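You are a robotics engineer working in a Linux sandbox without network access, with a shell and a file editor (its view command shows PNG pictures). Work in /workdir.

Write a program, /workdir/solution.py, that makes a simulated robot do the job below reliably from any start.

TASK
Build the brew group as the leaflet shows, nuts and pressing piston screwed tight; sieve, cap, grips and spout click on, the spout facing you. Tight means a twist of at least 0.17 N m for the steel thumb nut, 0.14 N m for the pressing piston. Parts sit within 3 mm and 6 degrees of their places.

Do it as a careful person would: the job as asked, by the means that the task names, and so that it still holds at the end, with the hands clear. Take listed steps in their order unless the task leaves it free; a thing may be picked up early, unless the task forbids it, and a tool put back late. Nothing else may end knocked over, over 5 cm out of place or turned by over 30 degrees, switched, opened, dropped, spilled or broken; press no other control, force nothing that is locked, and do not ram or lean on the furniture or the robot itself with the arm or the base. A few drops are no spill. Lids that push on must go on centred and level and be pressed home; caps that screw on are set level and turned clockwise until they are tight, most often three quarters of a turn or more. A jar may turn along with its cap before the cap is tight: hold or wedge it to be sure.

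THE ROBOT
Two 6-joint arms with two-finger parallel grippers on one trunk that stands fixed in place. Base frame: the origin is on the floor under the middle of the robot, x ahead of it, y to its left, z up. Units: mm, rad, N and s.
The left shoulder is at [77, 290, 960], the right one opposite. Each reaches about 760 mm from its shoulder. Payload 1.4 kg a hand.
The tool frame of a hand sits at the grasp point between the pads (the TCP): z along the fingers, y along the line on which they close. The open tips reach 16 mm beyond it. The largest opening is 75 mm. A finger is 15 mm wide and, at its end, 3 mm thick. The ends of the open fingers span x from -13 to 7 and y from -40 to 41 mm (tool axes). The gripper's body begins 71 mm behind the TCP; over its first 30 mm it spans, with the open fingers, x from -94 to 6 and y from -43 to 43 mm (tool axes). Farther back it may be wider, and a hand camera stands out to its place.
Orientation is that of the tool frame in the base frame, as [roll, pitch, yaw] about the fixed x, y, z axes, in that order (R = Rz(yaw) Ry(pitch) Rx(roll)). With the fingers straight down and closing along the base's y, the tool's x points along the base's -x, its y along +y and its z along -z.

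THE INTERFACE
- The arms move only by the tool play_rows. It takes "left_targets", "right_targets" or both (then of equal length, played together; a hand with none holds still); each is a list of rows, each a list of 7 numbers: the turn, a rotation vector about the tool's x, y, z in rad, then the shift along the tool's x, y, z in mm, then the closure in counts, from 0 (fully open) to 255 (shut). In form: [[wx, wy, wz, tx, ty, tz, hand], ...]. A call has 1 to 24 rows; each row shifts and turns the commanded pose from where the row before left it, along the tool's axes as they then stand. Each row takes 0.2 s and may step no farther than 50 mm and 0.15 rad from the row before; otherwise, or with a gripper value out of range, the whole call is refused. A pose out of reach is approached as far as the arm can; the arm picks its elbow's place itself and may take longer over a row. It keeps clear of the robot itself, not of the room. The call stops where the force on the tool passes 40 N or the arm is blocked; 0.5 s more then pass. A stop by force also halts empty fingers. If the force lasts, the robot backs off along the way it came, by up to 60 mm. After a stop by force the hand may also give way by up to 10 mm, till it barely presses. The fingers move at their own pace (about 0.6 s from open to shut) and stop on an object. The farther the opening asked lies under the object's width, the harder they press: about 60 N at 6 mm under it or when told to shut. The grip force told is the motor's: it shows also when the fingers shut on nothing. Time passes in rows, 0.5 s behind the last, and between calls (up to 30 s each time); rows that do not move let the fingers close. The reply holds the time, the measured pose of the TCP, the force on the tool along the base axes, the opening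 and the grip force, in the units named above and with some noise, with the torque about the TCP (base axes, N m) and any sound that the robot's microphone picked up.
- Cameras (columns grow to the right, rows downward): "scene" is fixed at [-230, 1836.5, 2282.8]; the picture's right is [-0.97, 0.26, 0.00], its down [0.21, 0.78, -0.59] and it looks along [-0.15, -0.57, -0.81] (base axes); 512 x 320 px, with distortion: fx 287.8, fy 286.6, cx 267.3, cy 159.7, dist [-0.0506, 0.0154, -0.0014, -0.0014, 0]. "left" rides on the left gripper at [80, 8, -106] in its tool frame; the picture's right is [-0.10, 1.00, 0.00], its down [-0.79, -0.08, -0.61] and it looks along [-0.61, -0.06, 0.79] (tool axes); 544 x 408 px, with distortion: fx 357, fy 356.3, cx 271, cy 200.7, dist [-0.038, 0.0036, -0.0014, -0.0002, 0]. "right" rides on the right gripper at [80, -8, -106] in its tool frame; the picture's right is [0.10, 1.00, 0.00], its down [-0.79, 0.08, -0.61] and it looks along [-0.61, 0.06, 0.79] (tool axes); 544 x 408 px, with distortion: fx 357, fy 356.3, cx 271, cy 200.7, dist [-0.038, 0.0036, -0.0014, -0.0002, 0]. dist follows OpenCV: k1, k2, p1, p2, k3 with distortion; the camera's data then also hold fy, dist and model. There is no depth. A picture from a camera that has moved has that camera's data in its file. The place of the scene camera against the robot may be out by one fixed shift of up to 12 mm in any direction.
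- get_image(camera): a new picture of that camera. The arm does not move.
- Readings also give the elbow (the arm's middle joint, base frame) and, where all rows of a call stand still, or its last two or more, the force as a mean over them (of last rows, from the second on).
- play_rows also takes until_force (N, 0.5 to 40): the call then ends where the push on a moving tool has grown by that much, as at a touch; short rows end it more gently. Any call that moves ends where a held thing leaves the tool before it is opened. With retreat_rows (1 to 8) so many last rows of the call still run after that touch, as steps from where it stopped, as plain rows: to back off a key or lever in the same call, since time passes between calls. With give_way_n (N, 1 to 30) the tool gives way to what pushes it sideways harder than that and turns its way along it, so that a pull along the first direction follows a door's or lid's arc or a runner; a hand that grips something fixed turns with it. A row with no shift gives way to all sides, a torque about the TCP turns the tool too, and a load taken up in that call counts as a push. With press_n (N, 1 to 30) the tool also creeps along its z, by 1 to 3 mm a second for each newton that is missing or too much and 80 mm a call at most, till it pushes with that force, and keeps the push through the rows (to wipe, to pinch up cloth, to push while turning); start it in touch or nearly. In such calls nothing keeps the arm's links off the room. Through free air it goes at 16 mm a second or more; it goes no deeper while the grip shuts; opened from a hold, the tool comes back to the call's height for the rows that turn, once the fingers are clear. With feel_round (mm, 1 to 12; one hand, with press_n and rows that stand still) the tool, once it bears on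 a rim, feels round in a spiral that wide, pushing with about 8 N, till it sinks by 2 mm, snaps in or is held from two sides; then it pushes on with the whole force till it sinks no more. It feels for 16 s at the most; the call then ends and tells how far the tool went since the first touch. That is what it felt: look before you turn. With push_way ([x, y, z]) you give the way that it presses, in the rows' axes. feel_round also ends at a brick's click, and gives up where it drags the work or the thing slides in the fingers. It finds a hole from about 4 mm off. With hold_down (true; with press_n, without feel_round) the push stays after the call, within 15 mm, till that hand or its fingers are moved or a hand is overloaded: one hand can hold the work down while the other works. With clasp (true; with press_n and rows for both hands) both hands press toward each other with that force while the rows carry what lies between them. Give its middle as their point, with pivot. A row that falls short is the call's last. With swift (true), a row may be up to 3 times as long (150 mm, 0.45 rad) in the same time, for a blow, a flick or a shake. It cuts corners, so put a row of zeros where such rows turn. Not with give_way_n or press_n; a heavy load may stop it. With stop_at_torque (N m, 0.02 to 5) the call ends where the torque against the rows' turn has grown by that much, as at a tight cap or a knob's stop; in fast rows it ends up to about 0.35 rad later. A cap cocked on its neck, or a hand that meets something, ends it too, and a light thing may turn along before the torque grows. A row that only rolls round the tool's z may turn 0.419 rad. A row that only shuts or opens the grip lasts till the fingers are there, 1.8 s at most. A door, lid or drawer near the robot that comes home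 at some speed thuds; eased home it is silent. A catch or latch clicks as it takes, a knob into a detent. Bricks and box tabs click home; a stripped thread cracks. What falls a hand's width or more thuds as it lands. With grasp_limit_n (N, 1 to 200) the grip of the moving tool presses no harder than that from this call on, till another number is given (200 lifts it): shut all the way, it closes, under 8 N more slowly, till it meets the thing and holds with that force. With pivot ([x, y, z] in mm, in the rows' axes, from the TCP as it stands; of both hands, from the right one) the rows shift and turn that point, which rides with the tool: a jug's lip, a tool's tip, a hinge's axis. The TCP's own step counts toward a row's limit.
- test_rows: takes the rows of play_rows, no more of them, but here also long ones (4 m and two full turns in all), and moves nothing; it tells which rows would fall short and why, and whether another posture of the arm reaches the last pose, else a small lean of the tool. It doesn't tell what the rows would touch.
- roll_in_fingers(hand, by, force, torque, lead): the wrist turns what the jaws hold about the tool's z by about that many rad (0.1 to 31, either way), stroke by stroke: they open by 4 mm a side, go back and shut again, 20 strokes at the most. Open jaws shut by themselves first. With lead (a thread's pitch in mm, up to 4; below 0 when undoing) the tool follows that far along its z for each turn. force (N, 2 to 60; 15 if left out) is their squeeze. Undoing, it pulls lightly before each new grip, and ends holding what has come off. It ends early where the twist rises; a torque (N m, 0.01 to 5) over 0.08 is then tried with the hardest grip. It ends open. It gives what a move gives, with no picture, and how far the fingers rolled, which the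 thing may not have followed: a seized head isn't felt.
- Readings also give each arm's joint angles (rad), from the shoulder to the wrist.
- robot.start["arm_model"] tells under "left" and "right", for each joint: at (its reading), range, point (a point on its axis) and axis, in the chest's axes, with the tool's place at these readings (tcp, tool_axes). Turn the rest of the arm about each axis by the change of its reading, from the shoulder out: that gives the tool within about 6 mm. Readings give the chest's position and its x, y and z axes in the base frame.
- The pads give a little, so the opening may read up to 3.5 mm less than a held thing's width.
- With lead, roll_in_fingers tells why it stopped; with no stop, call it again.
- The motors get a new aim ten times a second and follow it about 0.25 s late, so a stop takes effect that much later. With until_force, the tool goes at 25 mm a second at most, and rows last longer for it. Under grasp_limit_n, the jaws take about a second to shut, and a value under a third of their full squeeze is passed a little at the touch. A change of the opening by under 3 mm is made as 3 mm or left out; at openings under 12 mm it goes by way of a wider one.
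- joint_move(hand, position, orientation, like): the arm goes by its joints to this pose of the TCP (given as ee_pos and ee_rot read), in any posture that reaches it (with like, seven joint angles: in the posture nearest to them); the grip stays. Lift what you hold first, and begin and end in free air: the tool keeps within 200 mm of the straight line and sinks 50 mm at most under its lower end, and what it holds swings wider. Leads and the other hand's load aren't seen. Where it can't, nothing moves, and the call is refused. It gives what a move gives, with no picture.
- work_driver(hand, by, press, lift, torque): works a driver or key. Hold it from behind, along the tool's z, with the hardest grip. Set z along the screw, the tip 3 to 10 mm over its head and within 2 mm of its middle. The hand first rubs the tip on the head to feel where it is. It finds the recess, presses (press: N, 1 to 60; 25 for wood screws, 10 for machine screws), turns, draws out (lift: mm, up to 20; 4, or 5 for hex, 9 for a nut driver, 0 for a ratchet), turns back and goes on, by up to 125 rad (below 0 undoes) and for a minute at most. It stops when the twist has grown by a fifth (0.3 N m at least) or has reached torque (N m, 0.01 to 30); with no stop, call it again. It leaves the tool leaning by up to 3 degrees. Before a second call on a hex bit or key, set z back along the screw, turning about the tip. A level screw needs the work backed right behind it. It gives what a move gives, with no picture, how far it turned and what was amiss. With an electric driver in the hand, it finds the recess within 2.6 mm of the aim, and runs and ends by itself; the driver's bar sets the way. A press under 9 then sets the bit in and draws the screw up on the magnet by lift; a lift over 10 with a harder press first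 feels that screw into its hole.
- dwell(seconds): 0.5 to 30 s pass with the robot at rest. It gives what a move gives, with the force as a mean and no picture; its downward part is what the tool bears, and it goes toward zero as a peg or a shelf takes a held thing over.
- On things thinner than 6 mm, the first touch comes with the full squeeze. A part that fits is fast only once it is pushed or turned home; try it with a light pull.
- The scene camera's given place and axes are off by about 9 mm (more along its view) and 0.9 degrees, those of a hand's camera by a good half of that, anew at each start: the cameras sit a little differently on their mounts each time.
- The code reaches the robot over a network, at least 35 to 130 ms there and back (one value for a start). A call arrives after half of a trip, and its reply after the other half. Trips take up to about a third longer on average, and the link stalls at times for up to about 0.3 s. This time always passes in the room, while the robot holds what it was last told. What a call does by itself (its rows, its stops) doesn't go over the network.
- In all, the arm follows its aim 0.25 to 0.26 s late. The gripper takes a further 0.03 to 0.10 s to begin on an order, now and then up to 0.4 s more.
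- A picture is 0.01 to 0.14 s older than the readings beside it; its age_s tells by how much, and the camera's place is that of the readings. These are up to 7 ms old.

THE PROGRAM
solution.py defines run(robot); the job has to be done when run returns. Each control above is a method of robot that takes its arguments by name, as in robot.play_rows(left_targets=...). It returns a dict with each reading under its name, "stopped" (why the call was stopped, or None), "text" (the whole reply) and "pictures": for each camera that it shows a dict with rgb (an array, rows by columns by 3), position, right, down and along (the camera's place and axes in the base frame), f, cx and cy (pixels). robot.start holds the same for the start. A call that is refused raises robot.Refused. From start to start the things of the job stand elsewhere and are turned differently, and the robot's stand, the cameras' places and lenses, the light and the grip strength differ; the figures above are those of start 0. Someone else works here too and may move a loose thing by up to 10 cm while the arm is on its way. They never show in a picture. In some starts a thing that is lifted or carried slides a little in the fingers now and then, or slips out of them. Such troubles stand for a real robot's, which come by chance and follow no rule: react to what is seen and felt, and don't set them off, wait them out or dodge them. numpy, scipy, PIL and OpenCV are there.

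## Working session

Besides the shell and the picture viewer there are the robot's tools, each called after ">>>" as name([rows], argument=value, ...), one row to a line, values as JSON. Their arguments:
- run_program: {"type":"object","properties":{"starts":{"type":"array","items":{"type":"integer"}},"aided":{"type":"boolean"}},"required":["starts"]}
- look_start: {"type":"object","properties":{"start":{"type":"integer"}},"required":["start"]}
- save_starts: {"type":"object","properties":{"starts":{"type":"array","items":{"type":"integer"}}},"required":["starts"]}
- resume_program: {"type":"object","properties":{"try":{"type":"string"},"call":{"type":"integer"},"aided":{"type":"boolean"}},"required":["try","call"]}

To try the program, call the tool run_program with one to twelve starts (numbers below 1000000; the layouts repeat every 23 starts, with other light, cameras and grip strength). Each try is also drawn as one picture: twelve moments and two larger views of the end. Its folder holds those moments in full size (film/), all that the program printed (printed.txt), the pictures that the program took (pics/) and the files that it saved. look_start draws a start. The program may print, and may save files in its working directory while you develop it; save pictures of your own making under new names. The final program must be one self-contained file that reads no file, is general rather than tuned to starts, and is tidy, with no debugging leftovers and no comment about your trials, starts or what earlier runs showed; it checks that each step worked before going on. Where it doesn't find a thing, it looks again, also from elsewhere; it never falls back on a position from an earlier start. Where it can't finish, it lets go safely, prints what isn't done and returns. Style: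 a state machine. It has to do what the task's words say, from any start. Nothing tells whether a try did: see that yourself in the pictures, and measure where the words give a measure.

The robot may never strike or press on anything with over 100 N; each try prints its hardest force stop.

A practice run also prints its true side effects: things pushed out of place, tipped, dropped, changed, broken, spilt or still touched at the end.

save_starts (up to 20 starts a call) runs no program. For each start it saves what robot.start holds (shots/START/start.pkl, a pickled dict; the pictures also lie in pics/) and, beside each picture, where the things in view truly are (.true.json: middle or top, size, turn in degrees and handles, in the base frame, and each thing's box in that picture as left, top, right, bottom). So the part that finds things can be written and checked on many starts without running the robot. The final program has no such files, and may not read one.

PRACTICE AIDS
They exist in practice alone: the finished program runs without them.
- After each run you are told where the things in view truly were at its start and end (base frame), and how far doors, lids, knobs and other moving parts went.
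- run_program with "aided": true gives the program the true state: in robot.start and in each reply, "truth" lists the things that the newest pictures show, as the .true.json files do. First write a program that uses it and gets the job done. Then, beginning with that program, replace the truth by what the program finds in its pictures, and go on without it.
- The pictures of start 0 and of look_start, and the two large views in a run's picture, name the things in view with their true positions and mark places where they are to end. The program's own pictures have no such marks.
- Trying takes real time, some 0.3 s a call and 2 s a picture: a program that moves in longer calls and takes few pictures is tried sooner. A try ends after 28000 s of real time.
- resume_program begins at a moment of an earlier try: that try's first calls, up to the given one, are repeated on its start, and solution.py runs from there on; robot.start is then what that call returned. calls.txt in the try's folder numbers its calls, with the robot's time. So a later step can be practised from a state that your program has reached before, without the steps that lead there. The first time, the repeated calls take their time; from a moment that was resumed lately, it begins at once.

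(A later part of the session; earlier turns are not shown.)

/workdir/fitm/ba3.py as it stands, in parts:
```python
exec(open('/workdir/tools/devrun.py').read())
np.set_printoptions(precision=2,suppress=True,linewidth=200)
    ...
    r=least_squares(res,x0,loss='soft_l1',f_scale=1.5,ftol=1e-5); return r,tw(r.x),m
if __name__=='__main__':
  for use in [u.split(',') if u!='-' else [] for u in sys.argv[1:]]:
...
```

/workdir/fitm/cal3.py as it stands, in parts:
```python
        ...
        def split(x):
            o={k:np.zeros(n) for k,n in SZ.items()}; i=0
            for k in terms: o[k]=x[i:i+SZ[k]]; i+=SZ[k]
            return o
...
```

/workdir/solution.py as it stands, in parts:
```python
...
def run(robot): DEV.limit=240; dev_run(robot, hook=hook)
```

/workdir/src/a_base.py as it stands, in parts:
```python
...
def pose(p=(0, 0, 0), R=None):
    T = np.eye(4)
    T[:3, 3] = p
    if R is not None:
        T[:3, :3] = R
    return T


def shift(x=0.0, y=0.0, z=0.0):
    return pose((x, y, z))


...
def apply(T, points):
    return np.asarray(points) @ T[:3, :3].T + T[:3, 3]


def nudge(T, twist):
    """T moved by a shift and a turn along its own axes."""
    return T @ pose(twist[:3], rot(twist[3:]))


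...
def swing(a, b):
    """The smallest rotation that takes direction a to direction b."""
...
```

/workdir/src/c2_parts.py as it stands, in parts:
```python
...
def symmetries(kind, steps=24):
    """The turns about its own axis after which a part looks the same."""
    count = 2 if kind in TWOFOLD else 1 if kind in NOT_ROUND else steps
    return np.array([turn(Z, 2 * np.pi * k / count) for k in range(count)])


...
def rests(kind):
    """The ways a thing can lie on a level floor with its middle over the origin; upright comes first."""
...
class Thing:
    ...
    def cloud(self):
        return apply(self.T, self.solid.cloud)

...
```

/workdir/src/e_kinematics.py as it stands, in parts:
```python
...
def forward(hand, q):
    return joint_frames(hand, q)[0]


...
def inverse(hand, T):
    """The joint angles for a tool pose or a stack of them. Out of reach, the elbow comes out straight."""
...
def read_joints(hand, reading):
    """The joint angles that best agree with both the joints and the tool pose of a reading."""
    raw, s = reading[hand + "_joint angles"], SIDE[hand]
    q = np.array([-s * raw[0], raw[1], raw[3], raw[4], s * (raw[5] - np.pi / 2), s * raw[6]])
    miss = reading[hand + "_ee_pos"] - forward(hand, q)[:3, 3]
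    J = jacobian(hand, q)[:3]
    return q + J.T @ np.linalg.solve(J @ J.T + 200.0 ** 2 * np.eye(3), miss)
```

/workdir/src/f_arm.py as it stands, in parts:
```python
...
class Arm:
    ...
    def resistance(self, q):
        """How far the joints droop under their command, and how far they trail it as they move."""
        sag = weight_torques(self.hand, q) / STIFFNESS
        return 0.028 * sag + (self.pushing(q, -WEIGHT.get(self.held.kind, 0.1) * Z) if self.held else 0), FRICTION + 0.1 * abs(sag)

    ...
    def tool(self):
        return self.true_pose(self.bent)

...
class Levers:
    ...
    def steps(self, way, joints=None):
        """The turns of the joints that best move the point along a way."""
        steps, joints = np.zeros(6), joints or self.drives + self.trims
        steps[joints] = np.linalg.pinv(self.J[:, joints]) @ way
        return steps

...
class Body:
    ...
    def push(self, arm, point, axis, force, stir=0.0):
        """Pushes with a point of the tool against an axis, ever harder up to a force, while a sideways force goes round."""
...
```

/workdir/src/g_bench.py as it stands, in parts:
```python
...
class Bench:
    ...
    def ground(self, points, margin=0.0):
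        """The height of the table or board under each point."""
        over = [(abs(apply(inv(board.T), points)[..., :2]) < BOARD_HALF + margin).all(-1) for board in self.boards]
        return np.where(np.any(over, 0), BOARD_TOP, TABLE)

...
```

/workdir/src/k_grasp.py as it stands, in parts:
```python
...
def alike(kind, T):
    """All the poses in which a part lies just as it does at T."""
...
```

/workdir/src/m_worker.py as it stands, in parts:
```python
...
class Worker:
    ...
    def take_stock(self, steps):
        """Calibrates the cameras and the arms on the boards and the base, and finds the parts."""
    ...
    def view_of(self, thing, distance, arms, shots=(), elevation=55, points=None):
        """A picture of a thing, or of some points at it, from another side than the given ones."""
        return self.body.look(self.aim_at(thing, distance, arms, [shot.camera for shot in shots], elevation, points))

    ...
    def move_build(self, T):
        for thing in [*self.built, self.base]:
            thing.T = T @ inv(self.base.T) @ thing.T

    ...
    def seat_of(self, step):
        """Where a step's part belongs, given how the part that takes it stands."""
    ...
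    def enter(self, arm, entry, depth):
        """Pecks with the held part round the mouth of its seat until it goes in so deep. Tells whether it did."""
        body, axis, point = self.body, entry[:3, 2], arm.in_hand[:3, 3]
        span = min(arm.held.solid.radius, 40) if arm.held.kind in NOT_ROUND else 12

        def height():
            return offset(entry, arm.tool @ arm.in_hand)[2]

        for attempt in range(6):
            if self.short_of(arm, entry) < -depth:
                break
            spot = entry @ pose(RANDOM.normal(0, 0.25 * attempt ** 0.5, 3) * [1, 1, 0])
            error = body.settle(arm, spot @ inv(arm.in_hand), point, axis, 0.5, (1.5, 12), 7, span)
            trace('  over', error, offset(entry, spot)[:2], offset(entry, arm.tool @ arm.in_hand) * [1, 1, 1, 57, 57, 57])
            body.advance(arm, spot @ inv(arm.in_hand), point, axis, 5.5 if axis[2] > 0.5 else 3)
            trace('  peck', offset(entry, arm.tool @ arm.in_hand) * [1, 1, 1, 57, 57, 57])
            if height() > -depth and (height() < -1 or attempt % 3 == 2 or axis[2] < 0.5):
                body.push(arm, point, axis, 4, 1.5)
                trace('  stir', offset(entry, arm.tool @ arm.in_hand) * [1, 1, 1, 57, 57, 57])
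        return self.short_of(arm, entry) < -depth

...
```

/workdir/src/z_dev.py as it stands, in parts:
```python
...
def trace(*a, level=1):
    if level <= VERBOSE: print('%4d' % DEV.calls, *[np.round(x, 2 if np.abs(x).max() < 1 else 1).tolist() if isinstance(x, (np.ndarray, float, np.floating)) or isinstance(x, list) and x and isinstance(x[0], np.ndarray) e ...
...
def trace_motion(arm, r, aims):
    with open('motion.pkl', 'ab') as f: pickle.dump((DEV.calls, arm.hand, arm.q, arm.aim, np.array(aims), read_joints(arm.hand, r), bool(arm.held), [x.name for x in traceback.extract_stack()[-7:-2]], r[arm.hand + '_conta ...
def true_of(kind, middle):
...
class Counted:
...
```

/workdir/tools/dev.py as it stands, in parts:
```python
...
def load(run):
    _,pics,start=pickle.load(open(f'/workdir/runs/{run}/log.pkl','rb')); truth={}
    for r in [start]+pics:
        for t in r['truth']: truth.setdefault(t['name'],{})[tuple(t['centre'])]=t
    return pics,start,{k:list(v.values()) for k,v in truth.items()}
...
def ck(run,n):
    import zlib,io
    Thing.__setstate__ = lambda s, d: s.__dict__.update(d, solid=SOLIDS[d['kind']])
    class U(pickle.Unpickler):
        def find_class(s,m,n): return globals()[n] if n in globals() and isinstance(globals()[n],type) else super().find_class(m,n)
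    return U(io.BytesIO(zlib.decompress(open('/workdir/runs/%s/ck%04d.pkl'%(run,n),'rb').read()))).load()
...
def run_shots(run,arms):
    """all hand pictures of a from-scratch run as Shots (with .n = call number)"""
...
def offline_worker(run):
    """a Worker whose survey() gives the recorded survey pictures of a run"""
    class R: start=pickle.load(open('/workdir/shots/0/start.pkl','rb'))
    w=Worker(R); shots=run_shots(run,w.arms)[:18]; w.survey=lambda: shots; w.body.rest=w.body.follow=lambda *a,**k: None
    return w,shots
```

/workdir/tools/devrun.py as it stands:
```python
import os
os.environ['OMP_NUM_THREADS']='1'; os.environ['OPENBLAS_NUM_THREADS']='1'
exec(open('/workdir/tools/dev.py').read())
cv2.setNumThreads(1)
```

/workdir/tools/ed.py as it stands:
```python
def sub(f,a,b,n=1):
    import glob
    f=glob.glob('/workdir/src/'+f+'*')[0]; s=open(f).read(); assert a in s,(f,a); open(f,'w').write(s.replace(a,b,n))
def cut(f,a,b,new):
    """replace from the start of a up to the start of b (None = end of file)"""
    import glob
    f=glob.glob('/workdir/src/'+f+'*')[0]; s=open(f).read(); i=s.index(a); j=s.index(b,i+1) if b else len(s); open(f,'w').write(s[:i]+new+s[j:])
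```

```bash
cd /workdir; cat > fitm/mock.py <<'E'
exec(open('/workdir/tools/devrun.py').read())
class Mock:
    class Refused(Exception): pass
    def __init__(s,w): s.w=w; s.q={a.hand:a.q.copy() for a in w.arms}; s.T={a.hand:forward(a.hand,a.aim) for a in w.arms}; s.width={a.hand:a.width for a in w.arms}; s.t=0; s.obj=10
    def reading(s):
        r=dict(text='',stopped=None,time=s.t)
        for h,q in s.q.items(): sd=SIDE[h]; r.update({h+'_joint angles':[-sd*q[0],q[1],0,q[2],q[3],sd*q[4]+np.pi/2,sd*q[5]],h+'_ee_pos':forward(h,q)[:3,3],h+'_gripper_width':s.width[h],h+'_contact_force':0,h+'_ft_torque':0})
        return r
    def play_rows(s,swift=False,grasp_limit_n=None,**kw):
        (k,rows),=kw.items(); h=k.split('_')[0]; a=s.w.body.arms[h]; assert len(rows)<=24
        for r in rows:
            assert np.linalg.norm(r[:3])<=.15*(3 if swift else 1) and np.linalg.norm(r[3:6])<=50*(3 if swift else 1)
            s.T[h]=nudge(s.T[h],np.r_[r[3:6],r[:3]]); aim=inverse(h,s.T[h])+RANDOM.normal(0,.0015,6); d,f=a.resistance(aim); e=aim+d-s.q[h]
            s.q[h]=np.where(abs(e)>1.15*f,aim+d-np.sign(e)*f,s.q[h]); s.t+=.2; s.width[h]=75*(1-r[6]/255) if r[6]<255 else s.obj-1.5
        return s.reading()
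    def joint_move(s,**kw): return s.reading()
def mocked(run,n):
    job=ck(run,n); w=job.worker; m=Mock(w); w.body.robot=Counted(m); DEV.t0=time.time(); DEV.limit=1e9
    for a in w.arms: a.__dict__.setdefault('bias',np.zeros(6))
    w.bench.holders=np.concatenate([apply(b.T,HOLDERS[b.kind].cloud) for b in w.bench.boards])
    job.visits,job.faults,job.seat,job.steps=collections.Counter(),[],None,list(STEPS)
    class S:
        def __init__(s,arm): s.arm=arm; s.camera=arm.tool@arm.mount; DEV.calls+=1; DEV.pics+=1
    w.body.look=S; w.measure=lambda shots,holder=None,free=None:({t:.6 for t in [w.base,*w.built]+([holder.held] if holder else [])},{a:np.eye(4) for a in w.arms})
    def last(arm,th): return .6,np.zeros(3)
    w.last_look=last; co=w.close_on
    def close(th,mv,tool): m.obj=mv.grasp.width; return co(th,mv,tool)
    w.close_on=close
    def insp(th):
        s=w.view_of(th,160+1.2*th.solid.radius,w.arms); w.view_of(th,160+1.2*th.solid.radius,w.arms,[s]); return True
    w.inspect=insp; w.search=lambda steps:None
    def lab(): m.obj=8; w.view_of(w.base,270,[a for a in w.arms if not a.held])
    w.look_at_base=lab; sc=w.screw; pd=w.put_down
    def put(mv):
        th=mv.arm.held; pd(mv); up=mv.goal[2,:3]
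        c=[u for r in rests(th.kind) for u in alike(th.kind,r)[:,2,:3]] if th.kind in NOT_ROUND else [(r@S_)[2,:3]*f for r in rests(th.kind) for S_ in symmetries(th.kind,360) for f in ([[1,1,1],[1,-1,-1]] if th.kind in EITHER_WAY_UP else [1])]
        u=max(c,key=lambda u:u@up); mid=apply(mv.goal,th.solid.middle); th.T=pose(mid,swing(mv.goal[:3,:3]@u,Z))@pose(-mid)@mv.goal; th.T=shift(z=(w.bench.ground(th.cloud)-th.cloud[:,2]).max())@th.T
    w.put_down=put
    def screw(th,st): sc(th,st); th.T=w.seat_of(st); return True
    w.screw=screw; DEV.peek=False; w.drag_force={a:0 for a in w.arms}; db=w.drag_base
    def drag(g): w.drag_force={a:.3 for a in w.arms}; db(g); w.move_build(g)
    w.drag_base=drag
    return job
trace_motion=lambda *a:None; true_in=lambda *a:''
def trace_state(job): trace('==',job.state,job.steps[0].kind if job.steps else '',f'cpu {time.process_time():.0f} pics {DEV.pics} t {DEV.time:.0f}')
if __name__=='__main__': mocked(sys.argv[1],42).run()
E
python3 fitm/mock.py 023_start16 > /tmp/m1 2>&1 & cat > /tmp/t.py <<'E'
exec(open('/workdir/tools/devrun.py').read())
w,shots=offline_worker('023_start16'); allshots=run_shots('023_start16',w.arms); w.close_ups=lambda: allshots[18:21]; del allshots[21:]
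DEV.truth=json.load(open('/workdir/shots/16/pics/000_scene.true.json')) if 0 else []
t=time.time(); import cProfile,pstats; cProfile.run('w.take_stock(STEPS)','/tmp/prof'); print(time.time()-t); pstats.Stats('/tmp/prof').sort_stats('cumtime').print_stats(16)
import resource; print(resource.getrusage(resource.RUSAGE_SELF).ru_maxrss/1024)
E
python3 /tmp/t.py 2>&1 | tail -45 | cut -c1-130; wait; grep -E "Trouble|Error|line|built|not " /tmp/m1 | head -20; tail -3 /tmp/m1
```

```text
   0   found cylinder 0.61 [480.0, 204.0, 770.0] yaw 92 lean 0 no truth
   0   found side frame 0.83 [584.0, 207.0, 801.0] yaw 92 lean 0 no truth
   0   found side frame 0.8 [581.0, 298.0, 801.0] yaw 91 lean 0 no truth
   0   found pressing piston 0.51 [476.0, -379.0, 778.0] yaw 0 lean 0 no truth
   0   found ejector piston 0.53 [367.0, 190.0, 770.0] yaw -8 lean 0 no truth
   0   found sieve 0.79 [384.0, 372.0, 758.0] yaw 2 lean 0 no truth
   0   found spring 0.93 [476.0, 300.0, 777.0] yaw 2 lean 1 no truth
   0   found spring 0.92 [474.0, 360.0, 777.0] yaw 2 lean 0 no truth
   0   found locking pin 0.58 [398.0, 239.0, 755.0] yaw -83 lean 90 no truth
   0   found piston ring 0.83 [386.0, 301.0, 758.0] yaw 2 lean 0 no truth
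   0   found thumb nut 0.69 [488.0, -194.0, 755.0] yaw -4 lean 0 no truth
   0   found thumb nut 0.67 [533.0, -182.0, 755.0] yaw -1 lean 0 no truth
   0   found cap 0.68 [336.0, -210.0, 752.0] yaw -7 lean 1 no truth
   0   found grip 0.73 [381.0, -206.0, 755.0] yaw 1 lean 0 no truth
   0   found grip 0.62 [352.0, -285.0, 755.0] yaw 1 lean 0 no truth
   0   found spout 0.61 [658.0, -289.0, 747.0] yaw 105 lean 31 no truth
   0   found plunger 0.7 [396.0, -145.0, 762.0] yaw 0 lean 0 no truth
82.72193741798401
Thu Dec 24 14:09:04 2026    /tmp/prof

         30596448 function calls (30595835 primitive calls) in 82.708 seconds

   Ordered by: cumulative time
   List reduced from 551 to 16 due to restriction <16>

   ncalls  tottime  percall  cumtime  percall filename:lineno(function)
      668    0.053    0.000   58.695    0.088 /workdir/src/i_find.py:67(fit_thing)
     1080    2.066    0.002   56.804    0.053 /workdir/src/d_vision.py:174(fit)
     1494    0.002    0.000   40.781    0.027 {built-in method builtins.max}
      563    0.012    0.000   40.694    0.072 /workdir/src/i_find.py:187(<genexpr>)
    14449    0.607    0.000   38.105    0.003 /workdir/src/d_vision.py:124(edges)
    69088    3.235    0.000   30.206    0.000 /workdir/src/b_solid.py:198(hides)
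    14449    1.693    0.000   18.571    0.001 /workdir/src/b_solid.py:207(edges)
  1865332   17.682    0.000   17.682    0.000 {method 'reduce' of 'numpy.ufunc' objects}
    14485    0.172    0.000   16.763    0.001 /workdir/src/d_vision.py:109(hidden)
   179686    5.027    0.000   14.240    0.000 /workdir/src/b_solid.py:50(hides)
    24280    5.345    0.000   12.788    0.001 /workdir/src/d_vision.py:76(nearest_edges)
    34123    6.474    0.000    9.807    0.000 /workdir/src/b_solid.py:119(hides)
   100768    7.098    0.000    9.572    0.000 /workdir/src/d_vision.py:41(project)
     2648    0.124    0.000    9.059    0.003 /workdir/src/i_find.py:29(likeness)
        5    0.003    0.001    7.729    1.546 /workdir/src/m_worker.py:80(register)


480.71484375
The sieve is not fitted.
The cylinder is not fitted.
The spring is not fitted.
The spring is not fitted.
The side frame is not fitted.
The side frame is not fitted.
The head plate is not fitted.
The thumb nut is not fitted.
The thumb nut is not fitted.
The pressing piston is not fitted.
The plunger is not fitted.
The cap is not fitted.
The spout is not fitted.
The grip is not fitted.
The grip is not fitted.
The spout is not fitted.
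The grip is not fitted.
The grip is not fitted.
```

```bash
cd /workdir; grep -v settle /tmp/m1 | head -70 | cut -c1-150
```

```text
   0 == clear_way ejector piston cpu 1 pics 0 t 0
   5   take plunger right 0.6 [0.0, 0.0, 0.0]
   8   shut 10.3 11.8 0.89 [-1.2, 0.6, -0.8, 0.1, -0.3, -0.1]
  13 == clear_way ejector piston cpu 2 pics 2 t 19
  13 == place_base ejector piston cpu 2 pics 2 t 19
  19   drag right [-42.0, 0.0, 0.0] [-31.6, 5.2, 0.0] [466.3, -1.0] -84.0 2.4
  21 == place_base ejector piston cpu 3 pics 3 t 30
  23 == choose ejector piston cpu 3 pics 4 t 32
  23 == fetch ejector piston cpu 3 pics 4 t 32
  29   plan seat 1.4 left pick21 put20 w30+20 [0. 0. 0.]
  30   take ejector piston left 0.6 [0.0, 0.0, 0.0]
  33   shut 28.0 29.5 0.52 [0.22, 0.48, 0.44, 0.03, 0.01, 0.09]
  34 == present ejector piston cpu 4 pics 6 t 49
  39   scores [0.6, 0.6] hand [0.0, 0.0, 0.0, 0.0, 0.0, 0.0] shift [[0.0, 0.0, 0.0], [0.0, 0.0, 0.0]] 
  39 == insert ejector piston cpu 5 pics 8 t 56
  40   over 0.34 [0.0, 0.0] [2.0, -1.0, 6.7, -0.5, -0.1, 0.0]
  41   peck [-1.6, 1.6, -5.7, 0.3, 1.1, 0.1]
  42   slid [0.9, -1.5, -1.6, -0.2, -0.2, -0.0]
  42 == release ejector piston cpu 5 pics 8 t 59
  44 == check ejector piston cpu 5 pics 8 t 61
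  46   misfit ejector piston 0.6 [0.0, 0.0, 0.0, 0.0, 0.0, -0.0] 
  46 == done ejector piston cpu 5 pics 10 t 61
  46 == choose locking pin cpu 5 pics 10 t 61
  46 == fetch locking pin cpu 5 pics 10 t 61
  51   plan seat 2.3 left pick42 put48 w14+20 [0. 0. 0.]
  53   take locking pin left 0.6 [0.0, 0.0, 0.0]
  56   shut 12.4 13.9 0.9 [-1.1, 0.4, 0.5, -0.0, -0.2, 0.0]
  57 == present locking pin cpu 6 pics 12 t 78
  62   scores [0.6, 0.6, 0.6] hand [0.0, 0.0, -0.0, 0.0, 0.0, 0.0] shift [[0.0, 0.0, 0.0], [0.0, 0.0, 0.0]] 
  62 == insert locking pin cpu 7 pics 14 t 85
  64   over 0.47 [0.0, -0.0] [2.6, 7.8, 9.0, 0.7, 0.0, -0.8]
  65   peck [0.1, -2.1, -2.4, -2.6, -1.0, 0.2]
  66   stir [2.2, -9.3, -13.8, -4.7, -2.4, 0.9]
  67   over 0.48 [-0.12, 0.22] [1.0, 5.7, 6.8, 1.4, 2.0, -1.1]
  68   peck [0.7, -2.1, -2.5, -1.3, 0.9, -0.8]
  69   stir [-0.2, -11.2, -13.8, -3.7, -0.2, 0.1]
  72   over 0.13 [0.78, 0.45] [1.0, 5.6, 6.7, 2.3, 0.0, 0.8]
  73   peck [1.0, -1.9, -2.6, -0.4, -1.0, 1.1]
  74   stir [0.2, -9.5, -12.6, -2.7, -1.9, 1.8]
  77   over 0.24 [0.17, -0.67] [0.5, 3.7, 6.2, 2.8, 0.4, 0.9]
  78   peck [0.6, -3.9, -3.3, 0.0, -0.6, 1.1]
  79   slid [-0.9, -1.7, -3.8, -0.1, -0.0, 0.2]
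  79 == release locking pin cpu 7 pics 14 t 115
  81 == check locking pin cpu 7 pics 14 t 117
  83   misfit locking pin 0.6 [0.0, 0.0, 0.0, -0.0, -0.0, -0.0] 
  83 == done locking pin cpu 7 pics 16 t 117
  83 == choose piston ring cpu 7 pics 16 t 117
  83 == clear_way piston ring cpu 7 pics 16 t 117
  83 == place_base piston ring cpu 7 pics 16 t 117
  91   drag left [-42.0, 0.0, 0.0] [-31.8, -5.3, 0.0] [440.4, -4.4] -78.2 2.3
  92   drag left [-24.2, 14.0, 0.0] [-16.4, 7.3, 0.0] [427.5, 3.8] -73.0 4.4
  94 == place_base piston ring cpu 9 pics 17 t 137
  97 == choose piston ring cpu 9 pics 18 t 140
  97 == fetch piston ring cpu 9 pics 18 t 140
  97   plan seat 1.6 left pick20 put20 w39+20 [0. 0. 0.]
  98   take piston ring left 0.6 [0.0, 0.0, 0.0]
 101   shut 37.5 39 0.67 [-0.7, 0.65, 0.01, -0.08, -0.16, 0.15]
 102 == present piston ring cpu 12 pics 18 t 147
 107   scores [0.6, 0.6, 0.6, 0.6] hand [0.0, 0.0, 0.0, 0.0, 0.0, 0.0] shift [[0.0, 0.0, 0.0], [0.0, 0.0, 0.0]] 
 107 == insert piston ring cpu 12 pics 20 t 155
 108   over 0.2 [0.0, -0.0] [2.0, -1.5, 6.4, -0.4, -0.3, -0.0]
 109   peck [-1.3, 1.6, -5.5, 0.6, 0.9, -0.0]
 110   slid [0.9, -0.1, -2.8, -0.0, -0.1, 0.2]
 110 == release piston ring cpu 12 pics 20 t 158
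 112 == check piston ring cpu 12 pics 20 t 160
 114   misfit piston ring 0.6 [0.0, 0.0, 0.0, 0.0, -0.0, -0.0] 
 114 == done piston ring cpu 12 pics 22 t 160
 114 == choose sieve cpu 12 pics 22 t 160
 114 == fetch sieve cpu 12 pics 22 t 160
 114   plan seat 1.2 left pick10 put10 w38+20 [0. 0. 0.]
```

```bash
cd /workdir; python3 - <<'E'
exec(open('tools/ed.py').read())
sub('m_','body.push(arm, point, axis, 4, 1.5)','body.push(arm, point, axis, 4 if axis[2] > 0.5 else 5.5, 1.5)')
s=open('fitm/mock.py').read()
s=s.replace("    w.drag_base=drag\n","    w.drag_base=drag\n    def push(*a): w.body.sounds+='click'; DEV.calls+=1\n    w.body.push=push\n")
open('fitm/mock.py','w').write(s)
E
python3 fitm/mock.py 023_start16 > /tmp/m1 2>&1 & python3 fitm/mock.py 023_start8 > /tmp/m2 2>&1; wait; for f in /tmp/m1 /tmp/m2; do grep -E "Trouble|Error|line|built|not |NONE|run on|sweep|finish|bench" $f | head -24 | cut -c1-150; done; grep -m3 stroke /tmp/m1; grep -m2 tighten /tmp/m1
```

```text
 235   plan NONE
Trouble: the head plate cannot be picked up.
 245   plan NONE
Trouble: the head plate cannot be picked up.
Trouble: the left arm was held up.
 265   plan NONE
Trouble: the head plate cannot be picked up.
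 275   plan NONE
Trouble: the head plate cannot be picked up.
Trouble: the left arm was held up.
 295   plan NONE
Trouble: the head plate cannot be picked up.
 305   plan NONE
Trouble: the head plate cannot be picked up.
 315   plan NONE
Trouble: the head plate cannot be picked up.
 325   plan NONE
Trouble: the head plate cannot be picked up.
 335   plan NONE
Trouble: the head plate cannot be picked up.
 345   plan NONE
Trouble: the head plate cannot be picked up.
Trouble: the left arm was held up.
 365   plan NONE
  62   plan bench 3.0 left pick33 put30 w14+20 [358.  29. 747.]
 338   run on 10 lag [4.1, -24.9, -4.0, 4.0, -0.1, -11.9] off [-0.9, -5.5, 5.3, 1.3, -0.6, -0.3] 0.01
 342   sweep 9.5 left 10 0.0
 375   run on 10 lag [-5.1, -20.4, -2.9, -10.1, 7.7, -10.1] off [-2.9, -5.2, 4.4, 1.0, -1.0, 0.0] -0.0
 379   sweep 9.3 right 10 0.0
 412   run on 7 lag [-5.7, -24.7, -2.5, 8.2, -2.7, -9.2] off [3.2, -3.8, 4.5, 1.1, 0.5, -0.1] -0.01
 416   sweep 8.8 left 10 6.0
 481   plan bench 1.6 right pick0 put0 w16+20 [ 432. -336.  748.]
 519   plan bench 3.5 right pick20 put40 w30+20 [ 428. -320.  752.]
 574 == finish  cpu 54 pics 117 t 841
The brew group is built.
```

>>> run_program(starts=[16,10,4,12,7,5,13], aided=true)

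```text
start 16: the program ran to its end; ended at 705 s after 309 calls; force stops 0; side effects: none; picture: runs/025_start16/film.png
truly, at the start (base frame, mm): brew group base middle [489.0, -8.0, 810.0], turned -73.0 degrees; ejector piston middle [366.0, 189.0, 770.0], turned -61.0 degrees; locking pin middle [397.0, 236.0, 755.0], turned -88.0 degrees; piston ring middle [385.0, 301.0, 758.0], turned -88.0 degrees; brew cylinder middle [478.0, 203.0, 770.0], turned -88.0 degrees; long spring middle [475.0, 298.0, 777.0], turned -88.0 degrees; side frame middle [580.0, 296.0, 801.0], turned -88.0 degrees; long spring middle [473.0, 358.0, 777.0], turned -88.0 degrees; side frame middle [583.0, 207.0, 801.0], turned -88.0 degrees; head plate middle [649.0, -150.0, 755.0], turned -97.0 degrees; valve plunger middle [394.0, -144.0, 763.0], turned 57.0 degrees; coffee sieve middle [383.0, 370.0, 758.0], turned -88.0 degrees; steel thumb nut middle [532.0, -182.0, 755.0], turned 15.0 degrees; steel thumb nut middle [486.0, -194.0, 755.0], turned -39.0 degrees; pressing piston middle [474.0, -378.0, 778.0], turned -163.0 degrees; valve cap middle [334.0, -209.0, 752.0], turned -6.0 degrees
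truly, at the end (base frame, mm): brew group base middle [374.0, 4.0, 810.0], turned -91.0 degrees; ejector piston middle [373.0, 4.0, 778.0], turned -133.0 degrees; locking pin middle [360.0, -1.0, 768.0], turned -92.0 degrees; brew cylinder middle [477.0, 203.0, 770.0], turned -88.0 degrees; side frame middle [579.0, 296.0, 801.0], turned -88.0 degrees; side frame middle [582.0, 206.0, 801.0], turned -88.0 degrees; head plate middle [649.0, -150.0, 755.0], turned -97.0 degrees; valve plunger middle [495.0, -275.0, 763.0], turned 26.0 degrees; steel thumb nut middle [532.0, -182.0, 755.0], turned 15.0 degrees; steel thumb nut middle [486.0, -194.0, 755.0], turned -39.0 degrees; pressing piston middle [474.0, -378.0, 778.0], turned -163.0 degrees; valve cap middle [334.0, -209.0, 752.0], turned -6.0 degrees; coffee spout middle [655.0, -288.0, 749.0], turned 106.0 degrees; release grip middle [379.0, -205.0, 755.0], turned 1.0 degrees; release grip middle [351.0, -284.0, 755.0], turned 1.0 degrees; brew group parts board middle [490.0, 273.0, 755.0], turned -88.0 degrees

start 10: the program ran to its end; ended at 650 s after 259 calls; force stops 0; side effects: none; picture: runs/025_start10/film.png
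truly, at the start (base frame, mm): brew group base middle [585.0, 3.0, 810.0], turned -78.0 degrees; ejector piston middle [391.0, 218.0, 770.0], turned -112.0 degrees; piston ring middle [357.0, 298.0, 758.0], turned -83.0 degrees; brew cylinder middle [459.0, 209.0, 770.0], turned -83.0 degrees; side frame middle [552.0, 311.0, 801.0], turned -83.0 degrees; long spring middle [440.0, 363.0, 777.0], turned -83.0 degrees; side frame middle [563.0, 221.0, 801.0], turned -83.0 degrees; head plate middle [601.0, -230.0, 763.0], turned 90.0 degrees; coffee sieve middle [349.0, 367.0, 758.0], turned -83.0 degrees; steel thumb nut middle [479.0, -224.0, 755.0], turned 33.0 degrees; steel thumb nut middle [531.0, -225.0, 755.0], turned -4.0 degrees; pressing piston middle [525.0, -305.0, 778.0], turned 91.0 degrees; valve cap middle [376.0, -230.0, 760.0], turned 80.0 degrees; coffee spout middle [426.0, -355.0, 757.0], turned 152.0 degrees; release grip middle [532.0, -384.0, 755.0], turned -66.0 degrees; release grip middle [374.0, -286.0, 755.0], turned -20.0 degrees
truly, at the end (base frame, mm): brew group base middle [476.0, 3.0, 810.0], turned -87.0 degrees; ejector piston middle [477.0, -8.0, 796.0], turned 173.0 degrees; brew cylinder middle [459.0, 209.0, 770.0], turned -83.0 degrees; long spring middle [447.0, 303.0, 777.0], turned -83.0 degrees; side frame middle [552.0, 311.0, 801.0], turned -83.0 degrees; long spring middle [440.0, 363.0, 777.0], turned -83.0 degrees; side frame middle [563.0, 221.0, 801.0], turned -83.0 degrees; head plate middle [601.0, -230.0, 763.0], turned 90.0 degrees; coffee sieve middle [349.0, 367.0, 758.0], turned -83.0 degrees; steel thumb nut middle [479.0, -224.0, 755.0], turned 33.0 degrees; steel thumb nut middle [531.0, -225.0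, 755.0], turned -4.0 degrees; pressing piston middle [525.0, -305.0, 778.0], turned 91.0 degrees; valve cap middle [376.0, -230.0, 760.0], turned 80.0 degrees; coffee spout middle [426.0, -355.0, 757.0], turned 152.0 degrees; release grip middle [532.0, -384.0, 755.0], turned -66.0 degrees; release grip middle [374.0, -286.0, 755.0], turned -20.0 degrees

start 4: the program ran to its end; ended at 759 s after 316 calls; force stops 0; side effects: none; picture: runs/025_start4/film.png
truly, at the start (base frame, mm): brew group base middle [500.0, 126.0, 810.0], turned 166.0 degrees; ejector piston middle [336.0, 258.0, 770.0], turned 15.0 degrees; locking pin middle [381.0, 345.0, 755.0], turned -92.0 degrees; piston ring middle [373.0, 410.0, 758.0], turned -92.0 degrees; brew cylinder middle [484.0, 310.0, 770.0], turned -78.0 degrees; long spring middle [463.0, 402.0, 777.0], turned -92.0 degrees; side frame middle [567.0, 394.0, 801.0], turned -92.0 degrees; long spring middle [464.0, 462.0, 777.0], turned -92.0 degrees; side frame middle [565.0, 304.0, 801.0], turned -92.0 degrees; head plate middle [583.0, -81.0, 761.0], turned 178.0 degrees; valve plunger middle [406.0, -239.0, 763.0], turned 42.0 degrees; coffee sieve middle [375.0, 480.0, 758.0], turned -92.0 degrees; steel thumb nut middle [481.0, -109.0, 755.0], turned -90.0 degrees; steel thumb nut middle [494.0, -170.0, 755.0], turned 0.0 degrees; valve cap middle [432.0, -184.0, 760.0], turned 27.0 degrees; release grip middle [363.0, -199.0, 755.0], turned 11.0 degrees
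truly, at the end (base frame, mm): brew group base middle [373.0, 79.0, 810.0], turned -93.0 degrees; ejector piston middle [372.0, 79.0, 778.0], turned -82.0 degrees; piston ring middle [381.0, 411.0, 757.0], turned -90.0 degrees; brew cylinder middle [484.0, 311.0, 770.0], turned -78.0 degrees; long spring middle [463.0, 402.0, 777.0], turned -92.0 degrees; side frame middle [568.0, 394.0, 801.0], turned -92.0 degrees; long spring middle [465.0, 462.0, 777.0], turned -92.0 degrees; side frame middle [565.0, 304.0, 801.0], turned -92.0 degrees; head plate middle [422.0, 625.0, 747.0], turned -139.0 degrees; valve plunger middle [404.0, -242.0, 763.0], turned 41.0 degrees; coffee sieve middle [376.0, 481.0, 758.0], turned -92.0 degrees; steel thumb nut middle [481.0, -113.0, 755.0], turned -91.0 degrees; steel thumb nut middle [494.0, -174.0, 755.0], turned -1.0 degrees; pressing piston middle [569.0, -274.0, 778.0], turned -109.0 degrees; valve cap middle [431.0, -187.0, 760.0], turned 26.0 degrees; coffee spout middle [498.0, -300.0, 757.0], turned -87.0 degrees

start 12: the program ran to its end; ended at 1343 s after 597 calls; force stops 0; side effects: bg grip2 is still touched; picture: runs/025_start12/film.png
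truly, at the start (base frame, mm): brew group base middle [486.0, -39.0, 810.0], turned -2.0 degrees; ejector piston middle [349.0, 44.0, 762.0], turned -129.0 degrees; locking pin middle [328.0, 263.0, 748.0], turned 71.0 degrees; piston ring middle [396.0, 271.0, 758.0], turned -91.0 degrees; brew cylinder middle [491.0, 150.0, 770.0], turned -152.0 degrees; long spring middle [486.0, 264.0, 777.0], turned -91.0 degrees; side frame middle [591.0, 257.0, 801.0], turned -91.0 degrees; long spring middle [487.0, 324.0, 777.0], turned -91.0 degrees; side frame middle [590.0, 167.0, 801.0], turned -91.0 degrees; head plate middle [591.0, -290.0, 763.0], turned -90.0 degrees; valve plunger middle [736.0, -328.0, 755.0], turned 169.0 degrees; coffee sieve middle [398.0, 341.0, 758.0], turned -91.0 degrees; steel thumb nut middle [480.0, -200.0, 755.0], turned -121.0 degrees; steel thumb nut middle [521.0, -244.0, 755.0], turned 178.0 degrees; pressing piston middle [518.0, -364.0, 778.0], turned -9.0 degrees; valve cap middle [410.0, -439.0, 760.0], turned 41.0 degrees
truly, at the end (base frame, mm): brew group base middle [361.0, -31.0, 810.0], turned -86.0 degrees; ejector piston middle [379.0, -274.0, 770.0], turned 178.0 degrees; locking pin middle [328.0, 263.0, 748.0], turned 71.0 degrees; brew cylinder middle [491.0, 150.0, 770.0], turned -152.0 degrees; side frame middle [356.0, 25.0, 809.0], turned -86.0 degrees; long spring middle [487.0, 324.0, 777.0], turned -91.0 degrees; side frame middle [364.0, -87.0, 809.0], turned -86.0 degrees; head plate middle [361.0, -31.0, 869.0], turned 95.0 degrees; steel thumb nut middle [358.0, 9.0, 875.0], turned -109.0 degrees; steel thumb nut middle [521.0, -244.0, 755.0], turned 178.0 degrees; pressing piston middle [518.0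, -364.0, 778.0], turned -9.0 degrees; valve cap middle [410.0, -439.0, 760.0], turned 41.0 degrees; coffee spout middle [448.0, -267.0, 757.0], turned 5.0 degrees; release grip middle [355.0, 36.0, 875.0], turned -86.0 degrees; release grip middle [370.0, -96.0, 884.0], turned 95.0 degrees; brew group fittings board middle [491.0, -325.0, 748.0], turned -90.0 degrees

start 7: the program ran to its end; ended at 435 s after 141 calls; force stops 0; side effects: none; picture: runs/025_start7/film.png
truly, at the start (base frame, mm): brew group base middle [507.0, 104.0, 810.0], turned 5.0 degrees; ejector piston middle [338.0, 268.0, 762.0], turned -123.0 degrees; locking pin middle [670.0, 256.0, 747.0], turned -164.0 degrees; piston ring middle [386.0, 405.0, 758.0], turned -90.0 degrees; brew cylinder middle [476.0, 305.0, 770.0], turned -90.0 degrees; long spring middle [476.0, 400.0, 777.0], turned -90.0 degrees; side frame middle [581.0, 395.0, 801.0], turned -90.0 degrees; long spring middle [476.0, 460.0, 777.0], turned -90.0 degrees; side frame middle [581.0, 305.0, 801.0], turned -90.0 degrees; head plate middle [591.0, -140.0, 763.0], turned -90.0 degrees; valve plunger middle [358.0, -105.0, 763.0], turned 58.0 degrees; steel thumb nut middle [532.0, -53.0, 755.0], turned 42.0 degrees; steel thumb nut middle [524.0, -153.0, 755.0], turned 31.0 degrees; pressing piston middle [501.0, -210.0, 778.0], turned -90.0 degrees; valve cap middle [442.0, -196.0, 760.0], turned 136.0 degrees; release grip middle [550.0, -285.0, 755.0], turned 162.0 degrees
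truly, at the end (base frame, mm): brew group base middle [406.0, 151.0, 814.0], turned -59.0 degrees; ejector piston middle [338.0, 268.0, 762.0], turned -123.0 degrees; brew cylinder middle [476.0, 305.0, 770.0], turned -90.0 degrees; side frame middle [581.0, 395.0, 801.0], turned -90.0 degrees; side frame middle [581.0, 305.0, 801.0], turned -90.0 degrees; head plate middle [591.0, -140.0, 763.0], turned -90.0 degrees; valve plunger middle [358.0, -105.0, 763.0], turned 58.0 degrees; steel thumb nut middle [532.0, -53.0, 755.0], turned 42.0 degrees; steel thumb nut middle [524.0, -153.0, 755.0], turned 31.0 degrees; pressing piston middle [501.0, -210.0, 778.0], turned -90.0 degrees; valve cap middle [442.0, -196.0, 760.0], turned 136.0 degrees; coffee spout middle [647.0, -165.0, 749.0], turned 165.0 degrees; release grip middle [550.0, -285.0, 755.0], turned 162.0 degrees; brew group parts board middle [491.0, 375.0, 755.0], turned -90.0 degrees; brew group leaflet middle [817.0, 63.0, 873.0], turned -93.0 degrees; brew group fittings board middle [491.0, -175.0, 748.0], turned -90.0 degrees

start 5: the program ran to its end; ended at 1475 s after 677 calls; force stops 0; side effects: bg spout is still touched; picture: runs/025_start5/film.png
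truly, at the start (base frame, mm): brew group base middle [521.0, 151.0, 810.0], turned 50.0 degrees; ejector piston middle [357.0, 306.0, 770.0], turned -29.0 degrees; locking pin middle [319.0, 390.0, 755.0], turned -22.0 degrees; piston ring middle [336.0, 455.0, 758.0], turned -90.0 degrees; brew cylinder middle [426.0, 355.0, 770.0], turned -90.0 degrees; long spring middle [426.0, 450.0, 777.0], turned -90.0 degrees; side frame middle [531.0, 445.0, 801.0], turned -90.0 degrees; side frame middle [531.0, 355.0, 801.0], turned -90.0 degrees; head plate middle [541.0, -90.0, 763.0], turned -90.0 degrees; valve plunger middle [360.0, -64.0, 763.0], turned 105.0 degrees; steel thumb nut middle [436.0, -22.0, 755.0], turned -70.0 degrees; pressing piston middle [422.0, -231.0, 778.0], turned 161.0 degrees; valve cap middle [267.0, -75.0, 750.0], turned -167.0 degrees; coffee spout middle [308.0, -179.0, 757.0], turned 64.0 degrees; release grip middle [305.0, 19.0, 753.0], turned -4.0 degrees; release grip middle [312.0, -144.0, 755.0], turned -88.0 degrees
truly, at the end (base frame, mm): brew group base middle [367.0, 130.0, 810.0], turned -87.0 degrees; ejector piston middle [357.0, 306.0, 770.0], turned -29.0 degrees; brew cylinder middle [426.0, 355.0, 770.0], turned -90.0 degrees; side frame middle [364.0, 187.0, 809.0], turned -87.0 degrees; side frame middle [370.0, 74.0, 809.0], turned -87.0 degrees; head plate middle [367.0, 130.0, 869.0], turned -87.0 degrees; steel thumb nut middle [436.0, -22.0, 755.0], turned -70.0 degrees; steel thumb nut middle [456.0, -117.0, 755.0], turned -108.0 degrees; pressing piston middle [367.0, 130.0, 875.0], turned -115.0 degrees; valve cap middle [367.0, 130.0, 918.0], turned 92.0 degrees; coffee spout middle [356.0, 134.0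, 932.0], turned -110.0 degrees; release grip middle [415.0, -78.0, 755.0], turned -120.0 degrees; release grip middle [312.0, -144.0, 755.0], turned -88.0 degrees; brew group fittings board middle [441.0, -125.0, 748.0], turned -90.0 degrees; brew group parts board middle [441.0, 425.0, 755.0], turned -90.0 degrees; brew group leaflet middle [789.0, 118.0, 873.0], turned -95.0 degrees

start 13: the program ran to its end; ended at 1381 s after 655 calls; force stops 0; side effects: none; picture: runs/025_start13/film.png
truly, at the start (base frame, mm): brew group base middle [490.0, 94.0, 810.0], turned 12.0 degrees; ejector piston middle [386.0, 241.0, 770.0], turned -89.0 degrees; locking pin middle [674.0, 343.0, 747.0], turned 51.0 degrees; piston ring middle [384.0, 366.0, 758.0], turned -89.0 degrees; brew cylinder middle [495.0, 282.0, 770.0], turned 61.0 degrees; long spring middle [475.0, 363.0, 777.0], turned -89.0 degrees; side frame middle [580.0, 360.0, 801.0], turned -89.0 degrees; long spring middle [474.0, 423.0, 777.0], turned -89.0 degrees; side frame middle [581.0, 270.0, 801.0], turned -89.0 degrees; head plate middle [633.0, -101.0, 757.0], turned -64.0 degrees; valve plunger middle [638.0, -317.0, 763.0], turned -86.0 degrees; coffee sieve middle [383.0, 436.0, 758.0], turned -89.0 degrees; steel thumb nut middle [494.0, -138.0, 755.0], turned -107.0 degrees; steel thumb nut middle [492.0, -206.0, 755.0], turned -33.0 degrees; pressing piston middle [462.0, -302.0, 778.0], turned -35.0 degrees; valve cap middle [337.0, -90.0, 752.0], turned -55.0 degrees
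truly, at the end (base frame, mm): brew group base middle [373.0, 28.0, 810.0], turned -89.0 degrees; side frame middle [570.0, 48.0, 793.0], turned -120.0 degrees; side frame middle [374.0, -30.0, 809.0], turned -89.0 degrees; head plate middle [373.0, 29.0, 859.0], turned -90.0 degrees; coffee sieve middle [383.0, 436.0, 758.0], turned -89.0 degrees; steel thumb nut middle [494.0, -138.0, 755.0], turned -107.0 degrees; steel thumb nut middle [492.0, -206.0, 755.0], turned -33.0 degrees; pressing piston middle [373.0, 30.0, 867.0], turned -117.0 degrees; valve cap middle [373.0, 38.0, 909.0], turned -146.0 degrees; coffee spout middle [334.0, -213.0, 749.0], turned -5.0 degrees; release grip middle [396.0, -304.0, 755.0], turned -93.0 degrees; release grip middle [645.0, -238.0, 755.0], turned -102.0 degrees; brew group parts board middle [490.0, 338.0, 755.0], turned -89.0 degrees; brew group fittings board middle [514.0, -229.0, 748.0], turned -97.0 degrees; trim ring middle [581.0, 590.0, 758.0], turned -90.0 degrees; panel dial rack middle [621.0, 555.0, 749.0], turned -90.0 degrees
```

```bash
cd /workdir; ls; wc -l src/*.py; tail -5 /tmp/mon.txt; cat tools/o.sh; ls runs 2>/dev/null | tail -12
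```

```text
exp
fitm
pics
resume.txt
runs
shots
solution.py
src
start0
tools
   103 src/a_base.py
   220 src/b_solid.py
    49 src/c1_gripper.py
   151 src/c2_parts.py
    36 src/c3_steps.py
   216 src/d_vision.py
    77 src/e_kinematics.py
   299 src/f_arm.py
    59 src/g_bench.py
   209 src/h_eyes.py
   218 src/i_find.py
   126 src/j_space.py
   210 src/k_grasp.py
    52 src/l_drag.py
    34 src/l_screw.py
   502 src/m_worker.py
   202 src/n_job.py
    76 src/z_dev.py
  2839 total
15:06:49 used 349 avail 3635 0.34 14
15:07:09 used 346 avail 3637 0.24 14
15:07:29 used 339 avail 3645 0.17 14
15:07:49 used 338 avail 3646 0.12 14
15:08:09 used 319 avail 3665 0.09 14
#!/bin/bash
# usage: o.sh run [from-call] [n lines]
awk -v a=${2:-43} '($1+0>=a || $1 !~ /^[0-9]+$/)' /workdir/runs/$1/out.txt | grep -v "settle\|^  File\|^    [a-z~^(]\|^   *[~^]\|Traceback\|== choose\|== fit\|  drag\|== release\|== place_base" | sed 's/, / /g; s/   */ /g' | cut -c1-200 | head -${3:-200}
023_start8
024_start1
024_start2
024_start3
024_start4
025_start10
025_start12
025_start13
025_start16
025_start4
025_start5
025_start7
```

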